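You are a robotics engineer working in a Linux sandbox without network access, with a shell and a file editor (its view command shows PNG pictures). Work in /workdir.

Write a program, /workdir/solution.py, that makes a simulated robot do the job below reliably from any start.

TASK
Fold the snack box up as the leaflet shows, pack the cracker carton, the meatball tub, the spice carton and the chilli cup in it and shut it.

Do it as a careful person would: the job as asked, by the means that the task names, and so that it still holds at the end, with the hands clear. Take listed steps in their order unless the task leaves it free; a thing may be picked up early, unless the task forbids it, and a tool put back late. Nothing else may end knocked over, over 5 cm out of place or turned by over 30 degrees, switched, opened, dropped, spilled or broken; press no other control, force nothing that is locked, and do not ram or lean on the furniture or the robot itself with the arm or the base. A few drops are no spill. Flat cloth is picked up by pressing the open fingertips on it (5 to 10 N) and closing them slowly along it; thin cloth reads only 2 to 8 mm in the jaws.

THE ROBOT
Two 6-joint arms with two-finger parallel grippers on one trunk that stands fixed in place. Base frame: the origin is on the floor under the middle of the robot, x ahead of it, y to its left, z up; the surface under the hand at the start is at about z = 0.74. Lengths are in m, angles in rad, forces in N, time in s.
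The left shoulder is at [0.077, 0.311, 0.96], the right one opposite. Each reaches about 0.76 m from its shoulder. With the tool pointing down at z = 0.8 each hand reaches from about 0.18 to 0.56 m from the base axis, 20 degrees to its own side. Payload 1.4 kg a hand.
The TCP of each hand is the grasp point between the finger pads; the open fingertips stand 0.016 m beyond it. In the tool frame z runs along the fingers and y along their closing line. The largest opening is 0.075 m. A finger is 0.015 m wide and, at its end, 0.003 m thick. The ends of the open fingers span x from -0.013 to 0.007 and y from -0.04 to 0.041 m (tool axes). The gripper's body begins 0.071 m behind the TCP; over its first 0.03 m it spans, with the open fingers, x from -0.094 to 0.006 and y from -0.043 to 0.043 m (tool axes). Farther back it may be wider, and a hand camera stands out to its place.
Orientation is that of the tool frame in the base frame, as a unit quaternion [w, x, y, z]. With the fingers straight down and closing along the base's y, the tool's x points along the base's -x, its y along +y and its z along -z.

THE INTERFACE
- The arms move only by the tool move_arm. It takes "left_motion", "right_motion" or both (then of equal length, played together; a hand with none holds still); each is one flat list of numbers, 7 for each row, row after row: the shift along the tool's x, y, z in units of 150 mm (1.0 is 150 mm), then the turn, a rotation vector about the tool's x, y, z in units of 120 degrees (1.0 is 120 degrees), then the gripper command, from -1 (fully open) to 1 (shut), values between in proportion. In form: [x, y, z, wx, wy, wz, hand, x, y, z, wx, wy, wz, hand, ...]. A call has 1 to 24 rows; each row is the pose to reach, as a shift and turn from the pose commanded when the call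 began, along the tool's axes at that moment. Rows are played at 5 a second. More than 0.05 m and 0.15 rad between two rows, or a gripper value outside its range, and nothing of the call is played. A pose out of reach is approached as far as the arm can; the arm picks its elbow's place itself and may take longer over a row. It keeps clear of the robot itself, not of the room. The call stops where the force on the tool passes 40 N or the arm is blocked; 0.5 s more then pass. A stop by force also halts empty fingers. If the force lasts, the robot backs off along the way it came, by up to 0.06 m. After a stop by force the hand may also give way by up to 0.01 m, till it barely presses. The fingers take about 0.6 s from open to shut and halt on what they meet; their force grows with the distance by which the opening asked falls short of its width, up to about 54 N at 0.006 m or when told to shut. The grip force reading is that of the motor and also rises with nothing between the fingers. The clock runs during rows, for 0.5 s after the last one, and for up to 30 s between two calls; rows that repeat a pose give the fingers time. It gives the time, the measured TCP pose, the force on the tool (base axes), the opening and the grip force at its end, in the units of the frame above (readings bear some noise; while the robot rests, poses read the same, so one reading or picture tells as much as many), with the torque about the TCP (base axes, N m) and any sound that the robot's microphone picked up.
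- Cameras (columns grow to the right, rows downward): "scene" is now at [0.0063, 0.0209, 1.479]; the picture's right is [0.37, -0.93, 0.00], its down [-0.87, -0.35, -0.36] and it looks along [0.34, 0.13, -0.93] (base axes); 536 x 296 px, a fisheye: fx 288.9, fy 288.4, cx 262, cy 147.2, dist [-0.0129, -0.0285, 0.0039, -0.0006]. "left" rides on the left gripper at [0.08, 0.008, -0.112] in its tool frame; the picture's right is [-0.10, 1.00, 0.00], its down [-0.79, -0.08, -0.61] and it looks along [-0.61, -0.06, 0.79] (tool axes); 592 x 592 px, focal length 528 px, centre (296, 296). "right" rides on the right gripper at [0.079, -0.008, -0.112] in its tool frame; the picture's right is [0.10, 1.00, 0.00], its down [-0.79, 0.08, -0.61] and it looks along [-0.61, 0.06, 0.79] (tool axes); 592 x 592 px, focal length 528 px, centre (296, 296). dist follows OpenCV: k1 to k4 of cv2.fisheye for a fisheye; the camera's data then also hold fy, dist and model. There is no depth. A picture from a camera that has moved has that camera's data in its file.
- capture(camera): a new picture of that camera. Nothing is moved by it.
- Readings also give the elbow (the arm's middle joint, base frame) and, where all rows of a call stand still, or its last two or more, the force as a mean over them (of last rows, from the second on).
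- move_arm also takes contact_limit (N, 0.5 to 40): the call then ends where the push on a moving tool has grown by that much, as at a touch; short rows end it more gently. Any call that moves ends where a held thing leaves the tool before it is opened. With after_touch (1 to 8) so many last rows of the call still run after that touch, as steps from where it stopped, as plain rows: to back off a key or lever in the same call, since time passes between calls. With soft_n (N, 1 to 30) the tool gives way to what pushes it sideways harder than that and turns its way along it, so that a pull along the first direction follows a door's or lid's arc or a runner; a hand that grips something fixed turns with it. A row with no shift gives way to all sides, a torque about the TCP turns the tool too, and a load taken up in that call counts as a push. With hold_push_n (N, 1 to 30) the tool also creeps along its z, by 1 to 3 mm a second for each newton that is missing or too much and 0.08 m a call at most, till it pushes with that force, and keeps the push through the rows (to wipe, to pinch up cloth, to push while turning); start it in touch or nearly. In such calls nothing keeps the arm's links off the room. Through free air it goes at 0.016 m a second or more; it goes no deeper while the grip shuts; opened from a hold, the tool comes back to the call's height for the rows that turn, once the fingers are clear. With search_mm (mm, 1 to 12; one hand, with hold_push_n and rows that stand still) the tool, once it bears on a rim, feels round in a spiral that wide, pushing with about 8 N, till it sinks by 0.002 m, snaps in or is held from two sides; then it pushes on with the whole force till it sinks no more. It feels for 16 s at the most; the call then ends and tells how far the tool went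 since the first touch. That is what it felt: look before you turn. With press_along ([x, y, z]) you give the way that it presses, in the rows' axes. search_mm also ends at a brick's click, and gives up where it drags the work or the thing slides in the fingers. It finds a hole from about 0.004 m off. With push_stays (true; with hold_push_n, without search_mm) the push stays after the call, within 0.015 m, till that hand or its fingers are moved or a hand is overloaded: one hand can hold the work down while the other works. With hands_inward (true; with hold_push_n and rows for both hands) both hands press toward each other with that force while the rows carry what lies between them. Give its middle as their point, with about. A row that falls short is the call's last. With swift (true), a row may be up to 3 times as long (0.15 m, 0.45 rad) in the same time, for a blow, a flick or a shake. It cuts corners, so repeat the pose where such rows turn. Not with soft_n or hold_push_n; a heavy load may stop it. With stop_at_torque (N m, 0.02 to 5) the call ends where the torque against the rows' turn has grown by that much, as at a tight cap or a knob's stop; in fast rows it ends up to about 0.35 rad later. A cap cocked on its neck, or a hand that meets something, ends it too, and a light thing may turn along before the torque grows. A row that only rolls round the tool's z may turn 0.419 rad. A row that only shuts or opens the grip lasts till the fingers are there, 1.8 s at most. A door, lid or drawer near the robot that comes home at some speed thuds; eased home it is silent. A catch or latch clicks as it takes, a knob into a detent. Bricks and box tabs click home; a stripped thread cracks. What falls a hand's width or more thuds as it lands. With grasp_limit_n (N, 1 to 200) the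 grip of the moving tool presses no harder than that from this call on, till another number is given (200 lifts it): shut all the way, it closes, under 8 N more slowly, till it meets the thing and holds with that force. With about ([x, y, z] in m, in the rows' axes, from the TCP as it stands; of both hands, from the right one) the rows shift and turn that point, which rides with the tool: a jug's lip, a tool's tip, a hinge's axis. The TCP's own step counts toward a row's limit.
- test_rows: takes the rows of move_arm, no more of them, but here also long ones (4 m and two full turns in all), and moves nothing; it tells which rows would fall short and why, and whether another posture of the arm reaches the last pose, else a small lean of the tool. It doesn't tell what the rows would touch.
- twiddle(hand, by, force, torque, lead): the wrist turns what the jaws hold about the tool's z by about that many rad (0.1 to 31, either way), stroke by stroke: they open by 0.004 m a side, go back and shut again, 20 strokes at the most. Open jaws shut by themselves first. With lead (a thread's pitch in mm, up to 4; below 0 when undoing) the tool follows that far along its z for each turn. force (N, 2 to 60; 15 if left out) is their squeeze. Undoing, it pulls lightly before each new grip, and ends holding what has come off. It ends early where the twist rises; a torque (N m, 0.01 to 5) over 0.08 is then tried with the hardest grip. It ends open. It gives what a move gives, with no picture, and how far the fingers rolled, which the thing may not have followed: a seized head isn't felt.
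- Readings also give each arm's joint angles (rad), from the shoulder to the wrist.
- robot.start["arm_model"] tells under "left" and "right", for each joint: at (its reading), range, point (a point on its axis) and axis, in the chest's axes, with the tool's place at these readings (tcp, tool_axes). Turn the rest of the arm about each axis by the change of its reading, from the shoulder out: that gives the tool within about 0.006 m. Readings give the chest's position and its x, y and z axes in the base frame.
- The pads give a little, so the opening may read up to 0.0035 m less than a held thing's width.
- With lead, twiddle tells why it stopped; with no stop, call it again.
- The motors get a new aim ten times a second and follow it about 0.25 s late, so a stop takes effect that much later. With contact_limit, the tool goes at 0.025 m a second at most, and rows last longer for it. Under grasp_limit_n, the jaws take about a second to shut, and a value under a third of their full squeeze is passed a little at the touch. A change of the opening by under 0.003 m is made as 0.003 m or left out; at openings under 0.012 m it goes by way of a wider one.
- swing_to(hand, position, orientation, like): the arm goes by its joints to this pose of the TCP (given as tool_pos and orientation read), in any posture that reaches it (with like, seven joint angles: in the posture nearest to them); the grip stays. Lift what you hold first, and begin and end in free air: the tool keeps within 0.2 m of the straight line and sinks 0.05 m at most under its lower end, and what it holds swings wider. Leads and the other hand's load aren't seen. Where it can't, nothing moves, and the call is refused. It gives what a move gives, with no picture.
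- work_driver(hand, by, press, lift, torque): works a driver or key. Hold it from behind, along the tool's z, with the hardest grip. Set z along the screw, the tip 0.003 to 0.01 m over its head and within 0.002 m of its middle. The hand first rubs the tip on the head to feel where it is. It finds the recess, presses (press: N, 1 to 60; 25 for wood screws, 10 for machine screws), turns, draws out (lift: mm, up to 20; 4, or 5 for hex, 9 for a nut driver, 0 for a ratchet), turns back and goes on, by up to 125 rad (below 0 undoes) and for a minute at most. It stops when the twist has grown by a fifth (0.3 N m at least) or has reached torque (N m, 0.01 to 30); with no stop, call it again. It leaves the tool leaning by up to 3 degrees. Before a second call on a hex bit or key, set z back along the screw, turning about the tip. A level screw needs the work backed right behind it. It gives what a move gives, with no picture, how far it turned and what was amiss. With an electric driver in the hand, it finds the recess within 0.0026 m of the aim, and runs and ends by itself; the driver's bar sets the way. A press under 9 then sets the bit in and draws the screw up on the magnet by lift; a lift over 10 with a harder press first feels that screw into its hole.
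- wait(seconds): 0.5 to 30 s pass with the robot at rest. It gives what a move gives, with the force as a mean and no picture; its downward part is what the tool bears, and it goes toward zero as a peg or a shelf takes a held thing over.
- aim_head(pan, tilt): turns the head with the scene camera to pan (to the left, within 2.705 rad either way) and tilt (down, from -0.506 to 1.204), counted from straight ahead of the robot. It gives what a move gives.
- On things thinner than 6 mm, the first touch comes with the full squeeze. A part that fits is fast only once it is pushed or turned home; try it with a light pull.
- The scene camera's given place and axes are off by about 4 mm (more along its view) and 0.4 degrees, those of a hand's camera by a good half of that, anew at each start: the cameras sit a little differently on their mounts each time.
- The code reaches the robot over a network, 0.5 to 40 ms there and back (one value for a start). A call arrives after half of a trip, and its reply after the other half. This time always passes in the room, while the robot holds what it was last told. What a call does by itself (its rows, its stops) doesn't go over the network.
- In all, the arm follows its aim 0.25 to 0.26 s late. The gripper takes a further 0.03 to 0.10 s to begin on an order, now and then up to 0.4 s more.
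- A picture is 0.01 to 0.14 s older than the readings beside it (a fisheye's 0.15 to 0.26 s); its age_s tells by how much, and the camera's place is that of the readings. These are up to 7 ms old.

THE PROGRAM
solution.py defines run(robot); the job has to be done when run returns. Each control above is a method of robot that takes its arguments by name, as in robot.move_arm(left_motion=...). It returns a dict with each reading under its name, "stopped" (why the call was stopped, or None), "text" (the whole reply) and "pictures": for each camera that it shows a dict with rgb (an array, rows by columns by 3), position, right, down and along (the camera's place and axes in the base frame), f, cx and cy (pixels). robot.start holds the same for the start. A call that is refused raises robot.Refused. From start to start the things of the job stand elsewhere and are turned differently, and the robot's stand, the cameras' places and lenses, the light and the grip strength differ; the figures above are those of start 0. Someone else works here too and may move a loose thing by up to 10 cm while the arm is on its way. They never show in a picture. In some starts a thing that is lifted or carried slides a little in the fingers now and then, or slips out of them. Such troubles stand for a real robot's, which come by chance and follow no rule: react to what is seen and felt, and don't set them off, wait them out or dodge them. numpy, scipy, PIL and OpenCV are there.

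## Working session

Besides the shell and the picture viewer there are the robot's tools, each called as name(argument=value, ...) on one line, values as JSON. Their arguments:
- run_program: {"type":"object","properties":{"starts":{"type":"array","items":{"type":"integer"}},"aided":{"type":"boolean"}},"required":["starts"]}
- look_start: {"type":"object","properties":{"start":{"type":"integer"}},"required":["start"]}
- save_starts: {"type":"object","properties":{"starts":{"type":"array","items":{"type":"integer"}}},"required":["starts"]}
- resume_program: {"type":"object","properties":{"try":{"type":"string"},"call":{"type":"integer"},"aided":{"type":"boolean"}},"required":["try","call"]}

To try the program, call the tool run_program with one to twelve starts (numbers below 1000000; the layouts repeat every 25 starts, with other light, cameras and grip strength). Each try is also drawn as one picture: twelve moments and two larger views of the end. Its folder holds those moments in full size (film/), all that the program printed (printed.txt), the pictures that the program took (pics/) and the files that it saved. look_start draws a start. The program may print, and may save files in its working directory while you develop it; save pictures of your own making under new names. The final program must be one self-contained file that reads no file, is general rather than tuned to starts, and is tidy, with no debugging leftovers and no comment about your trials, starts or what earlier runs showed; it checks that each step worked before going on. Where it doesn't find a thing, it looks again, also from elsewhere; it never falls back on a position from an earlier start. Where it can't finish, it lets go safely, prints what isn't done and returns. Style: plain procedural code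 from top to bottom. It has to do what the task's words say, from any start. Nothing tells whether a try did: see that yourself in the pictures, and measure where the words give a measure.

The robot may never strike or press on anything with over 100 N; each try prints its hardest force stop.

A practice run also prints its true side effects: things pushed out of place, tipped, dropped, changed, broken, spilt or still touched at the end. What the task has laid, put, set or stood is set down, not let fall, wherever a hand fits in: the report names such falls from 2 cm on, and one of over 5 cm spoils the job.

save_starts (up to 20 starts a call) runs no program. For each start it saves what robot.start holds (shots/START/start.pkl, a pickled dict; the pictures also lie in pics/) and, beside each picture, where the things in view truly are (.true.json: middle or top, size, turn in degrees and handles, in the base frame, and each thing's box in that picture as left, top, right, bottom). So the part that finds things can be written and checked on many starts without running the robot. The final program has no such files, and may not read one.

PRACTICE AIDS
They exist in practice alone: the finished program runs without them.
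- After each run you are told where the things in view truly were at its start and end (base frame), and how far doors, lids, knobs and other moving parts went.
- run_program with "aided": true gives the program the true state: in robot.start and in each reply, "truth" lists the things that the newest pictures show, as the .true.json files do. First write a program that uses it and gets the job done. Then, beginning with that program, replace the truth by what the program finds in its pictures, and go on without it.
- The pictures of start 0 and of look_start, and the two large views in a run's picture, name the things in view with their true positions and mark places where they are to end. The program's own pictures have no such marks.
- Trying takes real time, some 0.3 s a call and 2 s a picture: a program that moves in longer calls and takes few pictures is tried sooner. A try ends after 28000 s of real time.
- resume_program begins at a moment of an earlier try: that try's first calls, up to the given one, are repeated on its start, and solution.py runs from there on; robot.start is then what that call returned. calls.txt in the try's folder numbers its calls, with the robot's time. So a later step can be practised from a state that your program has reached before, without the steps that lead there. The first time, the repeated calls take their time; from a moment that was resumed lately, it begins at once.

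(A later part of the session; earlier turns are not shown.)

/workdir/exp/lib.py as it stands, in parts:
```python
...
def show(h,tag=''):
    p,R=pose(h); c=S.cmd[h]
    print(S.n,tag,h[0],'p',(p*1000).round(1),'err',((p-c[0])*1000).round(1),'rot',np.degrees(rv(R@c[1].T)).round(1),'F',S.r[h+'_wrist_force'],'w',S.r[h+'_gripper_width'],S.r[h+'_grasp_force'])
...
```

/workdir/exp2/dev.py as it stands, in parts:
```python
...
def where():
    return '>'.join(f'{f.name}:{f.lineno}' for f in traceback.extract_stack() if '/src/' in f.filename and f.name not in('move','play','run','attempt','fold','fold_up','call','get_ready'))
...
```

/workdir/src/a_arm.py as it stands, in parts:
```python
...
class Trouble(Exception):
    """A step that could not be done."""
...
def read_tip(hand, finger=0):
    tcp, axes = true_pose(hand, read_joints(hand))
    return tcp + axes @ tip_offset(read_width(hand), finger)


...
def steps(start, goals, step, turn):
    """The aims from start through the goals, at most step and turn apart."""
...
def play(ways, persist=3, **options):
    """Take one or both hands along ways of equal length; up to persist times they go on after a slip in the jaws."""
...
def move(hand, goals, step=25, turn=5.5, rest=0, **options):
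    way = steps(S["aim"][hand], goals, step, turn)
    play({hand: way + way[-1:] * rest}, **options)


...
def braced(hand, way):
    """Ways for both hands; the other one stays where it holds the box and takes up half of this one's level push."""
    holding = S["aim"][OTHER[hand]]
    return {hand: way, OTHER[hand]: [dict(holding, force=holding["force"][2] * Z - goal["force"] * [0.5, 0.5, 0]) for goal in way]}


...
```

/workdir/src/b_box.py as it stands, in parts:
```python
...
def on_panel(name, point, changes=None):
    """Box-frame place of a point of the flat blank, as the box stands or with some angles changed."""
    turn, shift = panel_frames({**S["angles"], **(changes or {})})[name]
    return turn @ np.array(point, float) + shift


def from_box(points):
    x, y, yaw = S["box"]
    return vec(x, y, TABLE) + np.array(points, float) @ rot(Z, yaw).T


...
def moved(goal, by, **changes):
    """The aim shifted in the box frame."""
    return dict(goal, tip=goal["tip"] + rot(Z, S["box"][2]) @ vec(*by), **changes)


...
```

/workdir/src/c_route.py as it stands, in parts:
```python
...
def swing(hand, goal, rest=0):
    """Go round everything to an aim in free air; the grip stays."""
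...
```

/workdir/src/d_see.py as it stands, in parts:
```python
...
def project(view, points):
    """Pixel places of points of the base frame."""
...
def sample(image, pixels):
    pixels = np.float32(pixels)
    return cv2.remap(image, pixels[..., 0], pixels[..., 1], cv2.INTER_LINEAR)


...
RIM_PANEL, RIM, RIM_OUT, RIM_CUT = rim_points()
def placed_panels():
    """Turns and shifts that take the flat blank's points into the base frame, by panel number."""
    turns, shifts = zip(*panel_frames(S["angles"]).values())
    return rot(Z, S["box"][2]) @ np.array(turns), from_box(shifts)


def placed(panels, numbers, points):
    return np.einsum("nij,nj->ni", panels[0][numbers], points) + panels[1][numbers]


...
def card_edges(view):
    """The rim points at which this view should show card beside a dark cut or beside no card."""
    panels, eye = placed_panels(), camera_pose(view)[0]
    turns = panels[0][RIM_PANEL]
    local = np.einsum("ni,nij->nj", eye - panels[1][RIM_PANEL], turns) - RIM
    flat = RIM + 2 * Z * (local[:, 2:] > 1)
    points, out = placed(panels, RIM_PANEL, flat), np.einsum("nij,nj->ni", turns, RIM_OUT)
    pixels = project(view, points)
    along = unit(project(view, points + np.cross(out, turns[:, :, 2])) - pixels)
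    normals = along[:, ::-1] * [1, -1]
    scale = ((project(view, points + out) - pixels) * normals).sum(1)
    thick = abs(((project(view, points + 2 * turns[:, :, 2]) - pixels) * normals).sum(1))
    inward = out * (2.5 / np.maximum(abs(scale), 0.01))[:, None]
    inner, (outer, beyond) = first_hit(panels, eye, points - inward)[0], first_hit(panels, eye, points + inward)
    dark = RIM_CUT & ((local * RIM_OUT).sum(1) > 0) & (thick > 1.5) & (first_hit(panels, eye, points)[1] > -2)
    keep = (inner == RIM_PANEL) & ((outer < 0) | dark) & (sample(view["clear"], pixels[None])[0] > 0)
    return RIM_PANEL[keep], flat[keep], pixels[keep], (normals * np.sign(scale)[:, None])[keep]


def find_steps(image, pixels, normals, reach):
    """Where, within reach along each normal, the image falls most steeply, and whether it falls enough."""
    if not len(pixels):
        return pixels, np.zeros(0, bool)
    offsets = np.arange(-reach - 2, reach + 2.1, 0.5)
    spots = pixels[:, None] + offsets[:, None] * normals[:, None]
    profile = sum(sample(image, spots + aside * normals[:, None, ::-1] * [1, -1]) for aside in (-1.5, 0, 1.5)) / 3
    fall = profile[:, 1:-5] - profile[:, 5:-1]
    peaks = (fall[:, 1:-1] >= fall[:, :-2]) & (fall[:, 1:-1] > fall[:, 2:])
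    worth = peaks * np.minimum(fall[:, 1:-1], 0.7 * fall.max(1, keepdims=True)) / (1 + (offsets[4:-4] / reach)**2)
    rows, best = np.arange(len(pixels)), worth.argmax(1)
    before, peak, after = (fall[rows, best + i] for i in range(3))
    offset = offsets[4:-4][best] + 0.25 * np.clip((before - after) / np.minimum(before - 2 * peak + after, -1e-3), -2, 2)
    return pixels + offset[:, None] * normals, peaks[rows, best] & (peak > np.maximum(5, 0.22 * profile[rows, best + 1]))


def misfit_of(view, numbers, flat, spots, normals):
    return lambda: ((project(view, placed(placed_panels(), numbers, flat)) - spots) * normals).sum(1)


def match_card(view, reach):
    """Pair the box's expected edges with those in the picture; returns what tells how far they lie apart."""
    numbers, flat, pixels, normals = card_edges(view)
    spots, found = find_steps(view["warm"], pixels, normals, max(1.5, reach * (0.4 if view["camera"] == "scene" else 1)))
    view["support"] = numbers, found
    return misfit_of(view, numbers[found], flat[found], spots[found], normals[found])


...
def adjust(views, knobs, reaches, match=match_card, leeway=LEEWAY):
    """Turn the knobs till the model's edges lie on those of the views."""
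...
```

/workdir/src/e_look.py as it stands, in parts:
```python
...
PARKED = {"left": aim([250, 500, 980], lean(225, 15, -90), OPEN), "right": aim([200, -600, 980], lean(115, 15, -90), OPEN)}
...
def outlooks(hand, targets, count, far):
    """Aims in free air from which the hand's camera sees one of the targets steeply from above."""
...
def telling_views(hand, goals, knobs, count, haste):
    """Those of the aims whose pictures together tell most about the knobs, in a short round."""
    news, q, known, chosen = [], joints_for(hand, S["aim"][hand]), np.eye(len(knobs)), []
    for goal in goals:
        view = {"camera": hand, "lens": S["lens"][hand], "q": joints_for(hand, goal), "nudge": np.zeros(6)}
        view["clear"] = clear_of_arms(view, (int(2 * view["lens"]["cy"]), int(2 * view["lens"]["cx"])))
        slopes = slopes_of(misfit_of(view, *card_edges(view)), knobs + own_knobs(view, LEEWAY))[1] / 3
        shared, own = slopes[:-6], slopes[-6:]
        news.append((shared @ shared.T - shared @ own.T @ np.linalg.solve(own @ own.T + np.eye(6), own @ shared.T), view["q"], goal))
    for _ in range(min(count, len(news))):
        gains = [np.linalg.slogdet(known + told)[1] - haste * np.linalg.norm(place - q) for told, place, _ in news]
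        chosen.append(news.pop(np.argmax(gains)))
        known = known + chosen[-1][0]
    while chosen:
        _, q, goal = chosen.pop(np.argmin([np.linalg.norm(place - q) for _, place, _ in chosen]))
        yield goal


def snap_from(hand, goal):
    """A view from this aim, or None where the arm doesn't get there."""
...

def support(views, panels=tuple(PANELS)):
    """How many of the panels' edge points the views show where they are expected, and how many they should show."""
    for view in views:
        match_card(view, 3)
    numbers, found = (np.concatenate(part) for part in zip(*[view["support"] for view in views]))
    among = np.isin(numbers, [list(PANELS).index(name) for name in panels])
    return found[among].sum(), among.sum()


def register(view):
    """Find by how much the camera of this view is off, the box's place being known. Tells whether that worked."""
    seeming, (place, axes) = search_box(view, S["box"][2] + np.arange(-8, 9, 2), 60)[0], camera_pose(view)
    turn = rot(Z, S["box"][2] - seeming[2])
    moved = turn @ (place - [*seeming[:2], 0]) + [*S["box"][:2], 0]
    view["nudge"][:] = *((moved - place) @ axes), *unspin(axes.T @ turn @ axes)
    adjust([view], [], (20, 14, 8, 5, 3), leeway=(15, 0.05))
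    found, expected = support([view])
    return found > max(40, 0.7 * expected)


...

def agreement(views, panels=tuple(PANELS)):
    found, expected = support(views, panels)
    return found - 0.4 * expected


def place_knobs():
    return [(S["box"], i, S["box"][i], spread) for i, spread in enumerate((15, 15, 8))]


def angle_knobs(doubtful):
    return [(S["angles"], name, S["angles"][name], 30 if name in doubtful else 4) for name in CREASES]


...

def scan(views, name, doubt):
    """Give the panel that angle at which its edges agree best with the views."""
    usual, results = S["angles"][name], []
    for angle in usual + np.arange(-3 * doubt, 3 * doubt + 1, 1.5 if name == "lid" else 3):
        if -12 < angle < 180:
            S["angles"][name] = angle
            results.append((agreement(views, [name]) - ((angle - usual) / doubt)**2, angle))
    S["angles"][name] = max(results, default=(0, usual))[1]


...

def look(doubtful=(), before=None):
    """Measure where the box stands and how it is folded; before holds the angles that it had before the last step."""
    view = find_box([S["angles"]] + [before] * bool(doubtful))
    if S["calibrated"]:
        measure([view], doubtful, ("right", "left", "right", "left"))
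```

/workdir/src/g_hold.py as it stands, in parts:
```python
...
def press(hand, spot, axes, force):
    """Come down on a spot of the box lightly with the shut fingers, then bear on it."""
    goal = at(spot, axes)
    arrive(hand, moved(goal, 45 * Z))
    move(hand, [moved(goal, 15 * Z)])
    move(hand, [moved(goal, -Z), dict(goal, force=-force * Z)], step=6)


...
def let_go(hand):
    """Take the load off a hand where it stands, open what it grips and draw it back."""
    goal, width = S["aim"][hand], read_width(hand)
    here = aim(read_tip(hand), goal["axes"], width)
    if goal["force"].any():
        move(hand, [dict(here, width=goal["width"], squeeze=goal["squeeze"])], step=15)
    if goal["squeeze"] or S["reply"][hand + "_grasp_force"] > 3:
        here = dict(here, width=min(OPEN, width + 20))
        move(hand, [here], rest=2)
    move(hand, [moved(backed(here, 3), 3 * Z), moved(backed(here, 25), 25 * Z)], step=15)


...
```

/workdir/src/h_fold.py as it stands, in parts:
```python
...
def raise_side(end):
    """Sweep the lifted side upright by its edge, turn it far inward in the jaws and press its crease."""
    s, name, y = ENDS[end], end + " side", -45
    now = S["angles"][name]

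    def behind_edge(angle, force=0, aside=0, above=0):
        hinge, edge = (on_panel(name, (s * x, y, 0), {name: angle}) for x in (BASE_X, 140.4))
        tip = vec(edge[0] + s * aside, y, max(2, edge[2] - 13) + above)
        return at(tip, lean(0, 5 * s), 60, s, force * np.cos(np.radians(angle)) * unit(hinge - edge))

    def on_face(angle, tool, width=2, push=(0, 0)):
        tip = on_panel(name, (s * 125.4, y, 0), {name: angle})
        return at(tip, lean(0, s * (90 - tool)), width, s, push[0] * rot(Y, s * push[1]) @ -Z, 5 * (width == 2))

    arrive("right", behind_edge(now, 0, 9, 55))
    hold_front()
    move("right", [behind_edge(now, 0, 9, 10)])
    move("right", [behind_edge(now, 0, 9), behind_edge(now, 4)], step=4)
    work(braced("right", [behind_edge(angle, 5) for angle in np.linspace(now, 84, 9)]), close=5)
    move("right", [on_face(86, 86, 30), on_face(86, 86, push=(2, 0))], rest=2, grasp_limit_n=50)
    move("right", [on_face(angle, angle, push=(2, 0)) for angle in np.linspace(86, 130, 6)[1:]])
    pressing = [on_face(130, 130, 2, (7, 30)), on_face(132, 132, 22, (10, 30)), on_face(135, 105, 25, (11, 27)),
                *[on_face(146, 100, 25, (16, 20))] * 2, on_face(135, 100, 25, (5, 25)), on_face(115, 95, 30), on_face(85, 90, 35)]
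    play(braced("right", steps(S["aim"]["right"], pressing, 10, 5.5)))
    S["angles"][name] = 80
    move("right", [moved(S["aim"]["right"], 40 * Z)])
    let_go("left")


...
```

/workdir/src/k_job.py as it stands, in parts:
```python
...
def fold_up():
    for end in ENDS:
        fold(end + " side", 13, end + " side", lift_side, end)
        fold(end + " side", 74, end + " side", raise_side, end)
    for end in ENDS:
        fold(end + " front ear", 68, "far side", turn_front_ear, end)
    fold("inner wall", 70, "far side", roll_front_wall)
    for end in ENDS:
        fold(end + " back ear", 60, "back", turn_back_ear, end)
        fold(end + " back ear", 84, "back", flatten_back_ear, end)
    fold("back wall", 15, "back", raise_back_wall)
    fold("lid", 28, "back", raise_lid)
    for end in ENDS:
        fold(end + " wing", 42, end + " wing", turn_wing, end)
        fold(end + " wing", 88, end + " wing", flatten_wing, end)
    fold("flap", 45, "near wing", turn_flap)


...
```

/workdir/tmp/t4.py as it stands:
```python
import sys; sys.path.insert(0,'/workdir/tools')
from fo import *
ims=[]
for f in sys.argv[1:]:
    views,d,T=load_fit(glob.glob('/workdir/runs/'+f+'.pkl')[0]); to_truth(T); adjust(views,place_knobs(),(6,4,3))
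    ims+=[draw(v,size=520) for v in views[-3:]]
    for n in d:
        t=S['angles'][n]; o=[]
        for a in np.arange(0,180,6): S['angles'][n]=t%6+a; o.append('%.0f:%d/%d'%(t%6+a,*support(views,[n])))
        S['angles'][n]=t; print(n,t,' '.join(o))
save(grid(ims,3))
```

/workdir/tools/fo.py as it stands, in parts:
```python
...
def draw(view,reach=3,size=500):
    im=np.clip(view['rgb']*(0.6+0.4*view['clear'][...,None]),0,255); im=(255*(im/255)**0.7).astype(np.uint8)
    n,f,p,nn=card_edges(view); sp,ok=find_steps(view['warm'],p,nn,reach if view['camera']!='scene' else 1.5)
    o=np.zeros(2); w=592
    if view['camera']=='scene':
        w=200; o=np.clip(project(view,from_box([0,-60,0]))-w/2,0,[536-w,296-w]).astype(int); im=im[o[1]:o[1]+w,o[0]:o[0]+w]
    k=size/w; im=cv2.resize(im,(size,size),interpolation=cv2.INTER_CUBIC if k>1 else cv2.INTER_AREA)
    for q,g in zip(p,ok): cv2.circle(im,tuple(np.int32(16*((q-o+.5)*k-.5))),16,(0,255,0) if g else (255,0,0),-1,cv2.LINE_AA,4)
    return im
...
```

View /workdir/tmp/a.png

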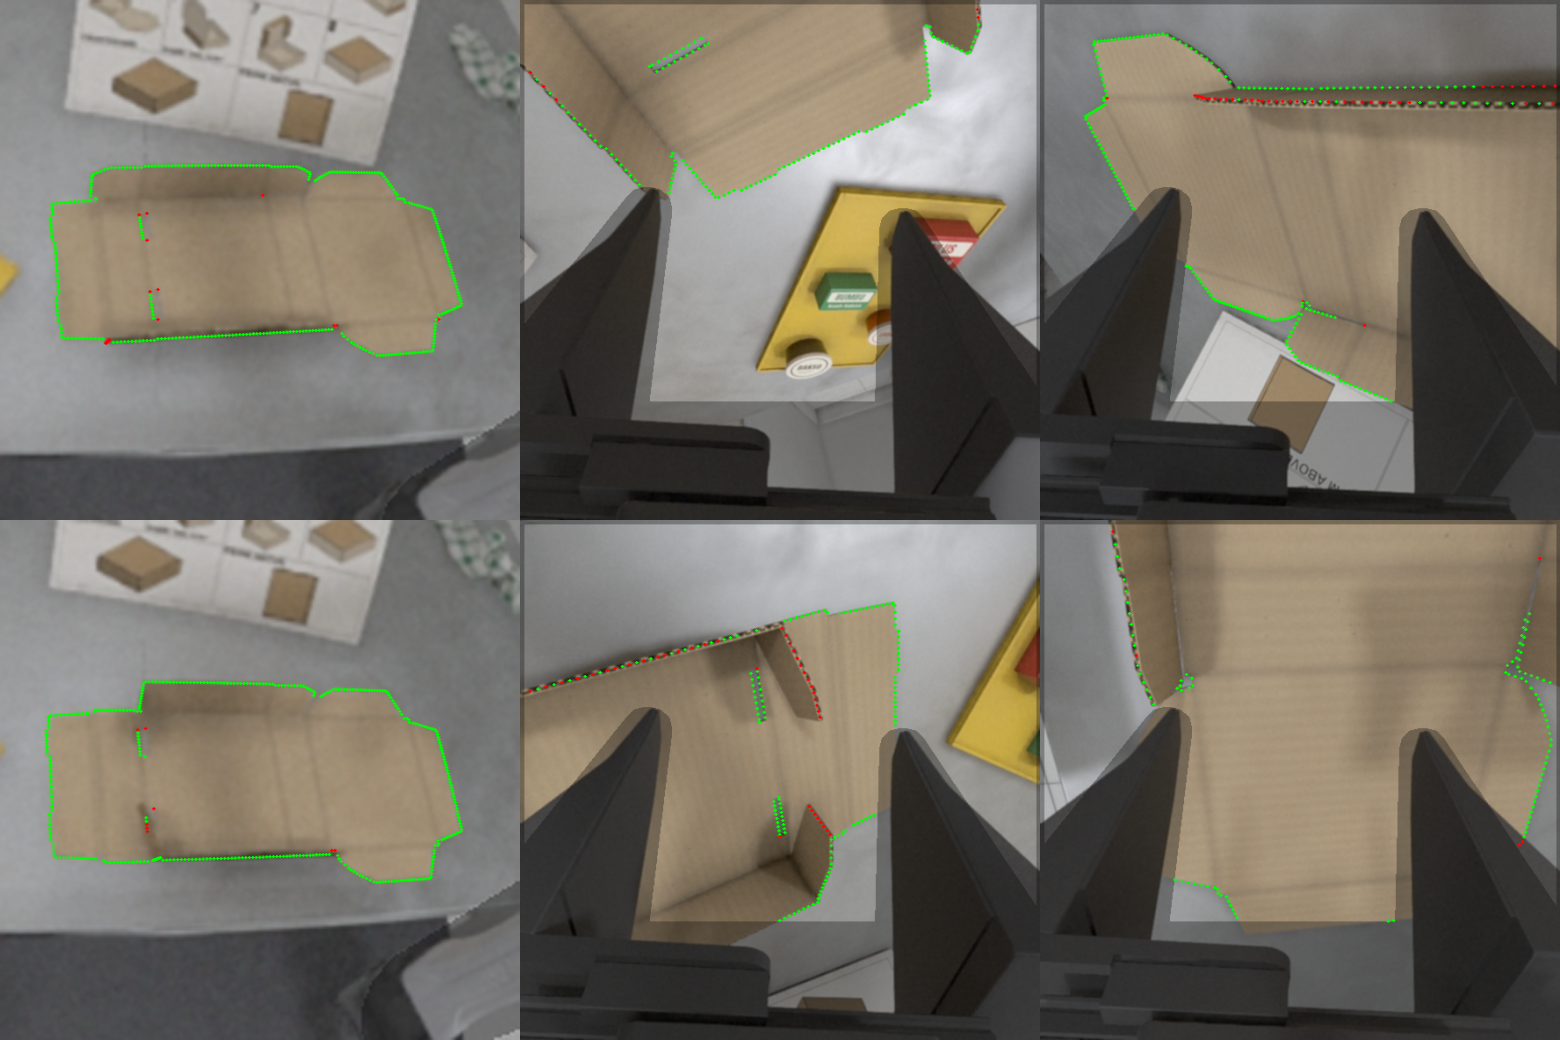

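```bash
cd /workdir && python3 - <<'E'
p='src/d_see.py'; s=open(p).read()
s=s.replace('''    return RIM_PANEL[keep], flat[keep], pixels[keep], (normals * np.sign(scale)[:, None])[keep]


def find_steps(image, pixels, normals, reach):
    """Where, within reach along each normal, the image falls most steeply, and whether it falls enough."""''','''    return np.flatnonzero(keep), flat[keep], pixels[keep], (normals * np.sign(scale)[:, None])[keep], dark[keep]


def find_steps(image, pixels, normals, fluted, reach):
    """Where, within reach along each normal, the image falls most steeply, and whether it falls enough.

    Beside a fluted cut, the darkest spots along the edge count.
    """''')
s=s.replace('''    profile = sum(sample(image, spots + aside * normals[:, None, ::-1] * [1, -1]) for aside in (-1.5, 0, 1.5)) / 3
''','''    strips = np.array([sample(image, spots + aside * normals[:, None, ::-1] * [1, -1]) for aside in np.arange(-6, 7, 2)])
    profile = np.where(fluted[:, None], np.sort(strips, axis=0)[:2].mean(0), strips[2:5].mean(0))
''')
s=s.replace('''def misfit_of(view, numbers, flat, spots, normals):
    return lambda: ((project(view, placed(placed_panels(), numbers, flat)) - spots) * normals).sum(1)''','''def misfit_of(view, rims, flat, spots, normals):
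    return lambda: ((project(view, placed(placed_panels(), RIM_PANEL[rims], flat)) - spots) * normals).sum(1)''')
s=s.replace('''    numbers, flat, pixels, normals = card_edges(view)
    spots, found = find_steps(view["warm"], pixels, normals, max(1.5, reach * (0.4 if view["camera"] == "scene" else 1)))
    view["support"] = numbers, found
    return misfit_of(view, numbers[found], flat[found], spots[found], normals[found])''','''    rims, flat, pixels, normals, fluted = card_edges(view)
    spots, found = find_steps(view["warm"], pixels, normals, fluted, max(1.5, reach * (0.4 if view["camera"] == "scene" else 1)))
    view["support"] = rims, found
    return misfit_of(view, rims[found], flat[found], spots[found], normals[found])''')
open(p,'w').write(s)
p='src/e_look.py'; s=open(p).read()
s=s.replace("misfit_of(view, *card_edges(view))","misfit_of(view, *card_edges(view)[:4])")
i=s.index('def support('); j=s.index('def register')
s=s[:i]+'''def support(views, panels=tuple(PANELS), afresh=True):
    """How many points of the panels' cut edges the views show where they are expected, and how many they should show."""
    for view in views * afresh:
        match_card(view, 3)
    rims, found = (np.concatenate(part) for part in zip(*[view["support"] for view in views]))
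    among = RIM_CUT[rims] & np.isin(RIM_PANEL[rims], [list(PANELS).index(name) for name in panels])
    return int(found[among].sum()), int(among.sum())


'''+s[j:]
s=s.replace('''def agreement(views, panels=tuple(PANELS)):
    found, expected = support(views, panels)
    return found - 0.4 * expected
''','''def agreement(views):
    found, expected = support(views)
    return found - 0.5 * expected
''')
s=s.replace('''def angle_knobs(doubtful):
    return [(S["angles"], name, S["angles"][name], 30 if name in doubtful else 4) for name in CREASES]
''','''def doubt(name, doubtful):
    return 40 if name in doubtful else 1 if abs(S["angles"][name]) < 3 else 4


def angle_knobs(doubtful):
    return [(S["angles"], name, S["angles"][name], doubt(name, doubtful)) for name in CREASES]
''')
i=s.index('def scan('); j=s.index('def look(')
s=s[:i]+'''def scan(views, name, spread):
    """Give the panel that angle at which the box's edges agree best with the views."""
    usual, results = S["angles"][name], []
    for angle in usual + np.arange(-4 * spread, 4 * spread + 1, 2 if "lid" in name or "back wall" in name else 4):
        if -12 < angle < 165:
            S["angles"][name] = angle
            results.append((agreement(views) - 2 * ((angle - usual) / spread)**2, angle))
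    S["angles"][name] = max(results, default=(0, usual))[1]


def fit_box(views, doubtful):
    """Fit the box's place and angles to the views. Tells whether they bear the result out."""
    adjust(views, place_knobs(), (16, 10, 6))
    for name in CREASES:
        found, expected = support(views, [name])
        if name in doubtful or found < 0.7 * (expected - 4):
            scan(views, name, 40 if name in doubtful else 6)
    adjust(views, place_knobs() + angle_knobs(doubtful), (6, 4, 3))
    seen = [support(views)] + [support(views, [name], False) for name in doubtful]
    return all(found > max(8, 0.6 * expected) for found, expected in seen)


def measure(views, doubtful, hands):
    """Add views from these hands, one after the other, till they tell how the box stands."""
    targets = [from_box(on_panel(name, [*np.mean(PANELS[name][3], axis=0), 1])) for name in ["base", *doubtful]]
    for hand in hands:
        goals = outlooks(hand, targets, 24, (230, 380))
        more = [snap_from(hand, goal) for goal in telling_views(hand, goals, place_knobs() + angle_knobs(doubtful), 2, 0.7)]
        views += [view for view in more if view]
        if any(more) and fit_box(views, doubtful):
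            return
        swing(hand, PARKED[hand])
    raise Trouble("the pictures do not show how the box stands")


'''+s[j:]
open(p,'w').write(s)
p='tools/fo.py'; s=open(p).read()
s=s.replace("n,f,p,nn=card_edges(view); sp,ok=find_steps(view['warm'],p,nn,","n,f,p,nn,dk=card_edges(view); sp,ok=find_steps(view['warm'],p,nn,dk,")
open(p,'w').write(s)

p='src/g_hold.py'; s=open(p).read()
s=s.replace('''    move(hand, [moved(goal, -Z), dict(goal, force=-force * Z)], step=6)
''','''    move(hand, [moved(goal, -3 * Z), moved(goal, -3 * Z, force=-force * Z)], step=6)
    move(hand, [dict(goal, tip=read_tip(hand), force=-force * Z)])
''')
s=s.replace('if goal["squeeze"] or S["reply"][hand + "_grasp_force"] > 3:','if goal["squeeze"] or (width > 1 and S["reply"][hand + "_grasp_force"] > 3):')
open(p,'w').write(s)
p='src/h_fold.py'; s=open(p).read()
i=s.index('    pressing = [on_face(130'); j=s.index('    S["angles"][name] = 80')
s=s[:i]+'''    pressing = steps(S["aim"]["right"], [on_face(130, 130, 2, (7, 30)), on_face(132, 132, 22, (10, 30)),
                                         on_face(135, 105, 25, (11, 27)), on_face(146, 100, 25, (17, 20))], 10, 5.5)
    play(braced("right", pressing + pressing[-1:] * 3))
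    play(braced("right", steps(pressing[-1], [on_face(135, 100, 25, (5, 25)), on_face(115, 95, 30), on_face(85, 90, 35)], 8, 5.5)))
'''+s[j:]
open(p,'w').write(s)
p='src/k_job.py'; s=open(p).read()
s=s.replace('" side", 74,','" side", 70,')
open(p,'w').write(s)
E
python3 tools/fo.py '087_start4/fit*';  python3 tmp/t4.py '087_start4/fit294' '087_start4/fit36*'
```

```text
087_start4/fit159 3 {'Sf': '20/22'} True [ 0.366 -0.314 -0.707]  2.6s
087_start4/fit202 3 {'Sf': '80/76'} True [-0.061  0.913 -0.02 ]  2.7s
087_start4/fit218 3 {} True [-0.248  0.232  0.18 ]  1.3s
087_start4/fit250 3 {'Sn': '20/21'} True [-0.289  0.254 -0.314]  2.6s
087_start4/fit294 3 {'Sn': '80/75'} False [0.348 0.101 0.17 ]  2.7s
087_start4/fit310 3 {} True [ 1.207 -0.67  -0.359] {'IW': 3} 1.6s
087_start4/fit337 3 {'Eff': '81/75'} True [ 0.719  0.102 -0.217]  3.3s
087_start4/fit362 3 {'Efn': '81/75'} False [-0.871 -0.299  0.089] {'Efn': 24, 'IW': 4} 3.0s
087_start4/fit369 5 {'Efn': '3/75'} False [-0.593 -0.357 -0.035] {'WT': -5, 'IW': 6} 6.5s
087_start4/fit375 7 {'Efn': '74/75'} False [-0.48  -0.122  0.016] {'IW': 3} 7.5s
near side 74.6 3:0/42 9:0/41 15:0/41 21:0/44 27:0/53 33:0/62 39:0/70 45:0/71 51:0/69 57:0/69 63:0/30 69:0/1 75:18/31 81:1/32 87:2/33 93:2/33 99:0/31 105:0/31 111:0/31 117:0/31 123:0/31 129:0/17 135:0/0 141:0/0 147:0/0 153:0/0 159:0/0 165:0/0 171:0/0 177:0/1
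near front ear 75.2 3:3/12 9:0/14 15:0/14 21:1/14 27:1/14 33:2/15 39:2/15 45:2/15 51:1/16 57:1/16 63:1/17 69:0/16 75:1/14 81:0/14 87:0/14 93:0/14 99:1/15 105:0/14 111:0/14 117:1/14 123:1/14 129:2/14 135:1/14 141:1/15 147:0/23 153:1/23 159:3/23 165:4/23 171:6/23 177:0/8
```

```bash
cd /workdir && ls -la . src tools exp2 && wc -l src/*.py
```

```text
.:
total 64
drwxr-xr-x 12 agent agent 4096 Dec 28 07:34 .
drwxr-xr-x 22 root  root  4096 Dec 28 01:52 ..
drwxr-xr-x  3 agent agent 4096 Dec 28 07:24 exp
drwxr-xr-x  3 agent agent 4096 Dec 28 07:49 exp2
-rwxr-xr-x  1 agent agent  114 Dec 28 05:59 go.sh
drwxr-xr-x  4 agent agent 4096 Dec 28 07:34 old
drwxr-xr-x  2 agent agent 4096 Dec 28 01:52 pics
drwxr-xr-x 88 agent agent 4096 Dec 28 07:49 runs
drwxr-xr-x 27 agent agent 4096 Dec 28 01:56 shots
-rw-r--r--  1 agent agent  111 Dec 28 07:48 solution.py
drwxr-xr-x  2 agent agent 4096 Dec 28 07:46 src
drwxr-xr-x  3 agent agent 4096 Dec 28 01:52 start0
drwxr-xr-x  3 agent agent 4096 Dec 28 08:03 tmp
drwxr-xr-x  3 agent agent 4096 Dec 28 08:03 tools

exp2:
total 20
drwxr-xr-x  3 agent agent 4096 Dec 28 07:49 .
drwxr-xr-x 12 agent agent 4096 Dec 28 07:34 ..
drwxr-xr-x  2 agent agent 4096 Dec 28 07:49 __pycache__
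-rw-r--r--  1 agent agent 6267 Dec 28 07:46 dev.py

src:
total 88
drwxr-xr-x  2 agent agent  4096 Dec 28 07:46 .
drwxr-xr-x 12 agent agent  4096 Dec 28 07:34 ..
-rw-r--r--  1 agent agent 15214 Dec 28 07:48 a_arm.py
-rw-r--r--  1 agent agent  4470 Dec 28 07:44 b_box.py
-rw-r--r--  1 agent agent  5026 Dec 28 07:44 c_route.py
-rw-r--r--  1 agent agent 12241 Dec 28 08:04 d_see.py
-rw-r--r--  1 agent agent  7817 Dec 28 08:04 e_look.py
-rw-r--r--  1 agent agent  3605 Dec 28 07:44 f_survey.py
-rw-r--r--  1 agent agent  4955 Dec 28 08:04 g_hold.py
-rw-r--r--  1 agent agent 12197 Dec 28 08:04 h_fold.py
-rw-r--r--  1 agent agent  2746 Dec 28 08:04 k_job.py

tools:
total 156
drwxr-xr-x  3 agent agent 4096 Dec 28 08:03 .
drwxr-xr-x 12 agent agent 4096 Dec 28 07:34 ..
drwxr-xr-x  2 agent agent 4096 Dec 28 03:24 __pycache__
-rw-r--r--  1 agent agent 3367 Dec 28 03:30 ba.py
-rw-r--r--  1 agent agent 1057 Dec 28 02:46 bodyfit.py
-rw-r--r--  1 agent agent  879 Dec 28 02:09 cal1.py
-rw-r--r--  1 agent agent 2096 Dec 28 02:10 cal2.py
-rw-r--r--  1 agent agent 1423 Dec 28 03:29 cal3.py
-rw-r--r--  1 agent agent 2674 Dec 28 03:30 cal5.py
-rw-r--r--  1 agent agent  894 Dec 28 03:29 cal6.py
-rw-r--r--  1 agent agent  535 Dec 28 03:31 cal7.py
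-rw-r--r--  1 agent agent  837 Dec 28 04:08 crop.py
-rw-r--r--  1 agent agent 3138 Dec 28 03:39 dry.py
-rw-r--r--  1 agent agent 3901 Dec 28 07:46 dry2.py
-rw-r--r--  1 agent agent 1651 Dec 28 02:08 dv.py
-rw-r--r--  1 agent agent 2118 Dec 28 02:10 edgefit.py
-rw-r--r--  1 agent agent  576 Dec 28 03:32 fixv.py
-rw-r--r--  1 agent agent 2273 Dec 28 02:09 flatfit.py
-rw-r--r--  1 agent agent 1801 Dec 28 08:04 fo.py
-rw-r--r--  1 agent agent 1226 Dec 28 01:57 geom.py
-rw-r--r--  1 agent agent 1405 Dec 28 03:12 guard.py
-rw-r--r--  1 agent agent 3191 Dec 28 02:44 guardfit.py
-rw-r--r--  1 agent agent  593 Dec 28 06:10 hl.py
-rw-r--r--  1 agent agent 3139 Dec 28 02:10 kin.py
-rw-r--r--  1 agent agent  750 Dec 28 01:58 kin0.py
-rwxr-xr-x  1 agent agent  172 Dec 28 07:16 l2.sh
-rwxr-xr-x  1 agent agent   62 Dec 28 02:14 last.sh
-rw-r--r--  1 agent agent  535 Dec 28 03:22 lay2.py
-rw-r--r--  1 agent agent  958 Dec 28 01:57 layouts.py
-rwxr-xr-x  1 agent agent  169 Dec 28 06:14 lg.sh
-rw-r--r--  1 agent agent 1326 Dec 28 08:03 lv.py
-rw-r--r--  1 agent agent  253 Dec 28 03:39 mkcal.py
-rw-r--r--  1 agent agent 1453 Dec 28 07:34 off.py
-rw-r--r--  1 agent agent  370 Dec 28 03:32 ov.py
-rw-r--r--  1 agent agent  858 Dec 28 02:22 pics.py
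-rw-r--r--  1 agent agent 1453 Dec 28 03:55 pl.py
-rw-r--r--  1 agent agent 1076 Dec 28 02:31 stiff.py
-rw-r--r--  1 agent agent  360 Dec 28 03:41 t.py
-rw-r--r--  1 agent agent  571 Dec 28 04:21 tips.py
  357 src/a_arm.py
  104 src/b_box.py
  100 src/c_route.py
  249 src/d_see.py
  169 src/e_look.py
   76 src/f_survey.py
  121 src/g_hold.py
  235 src/h_fold.py
   80 src/k_job.py
 1491 total
```

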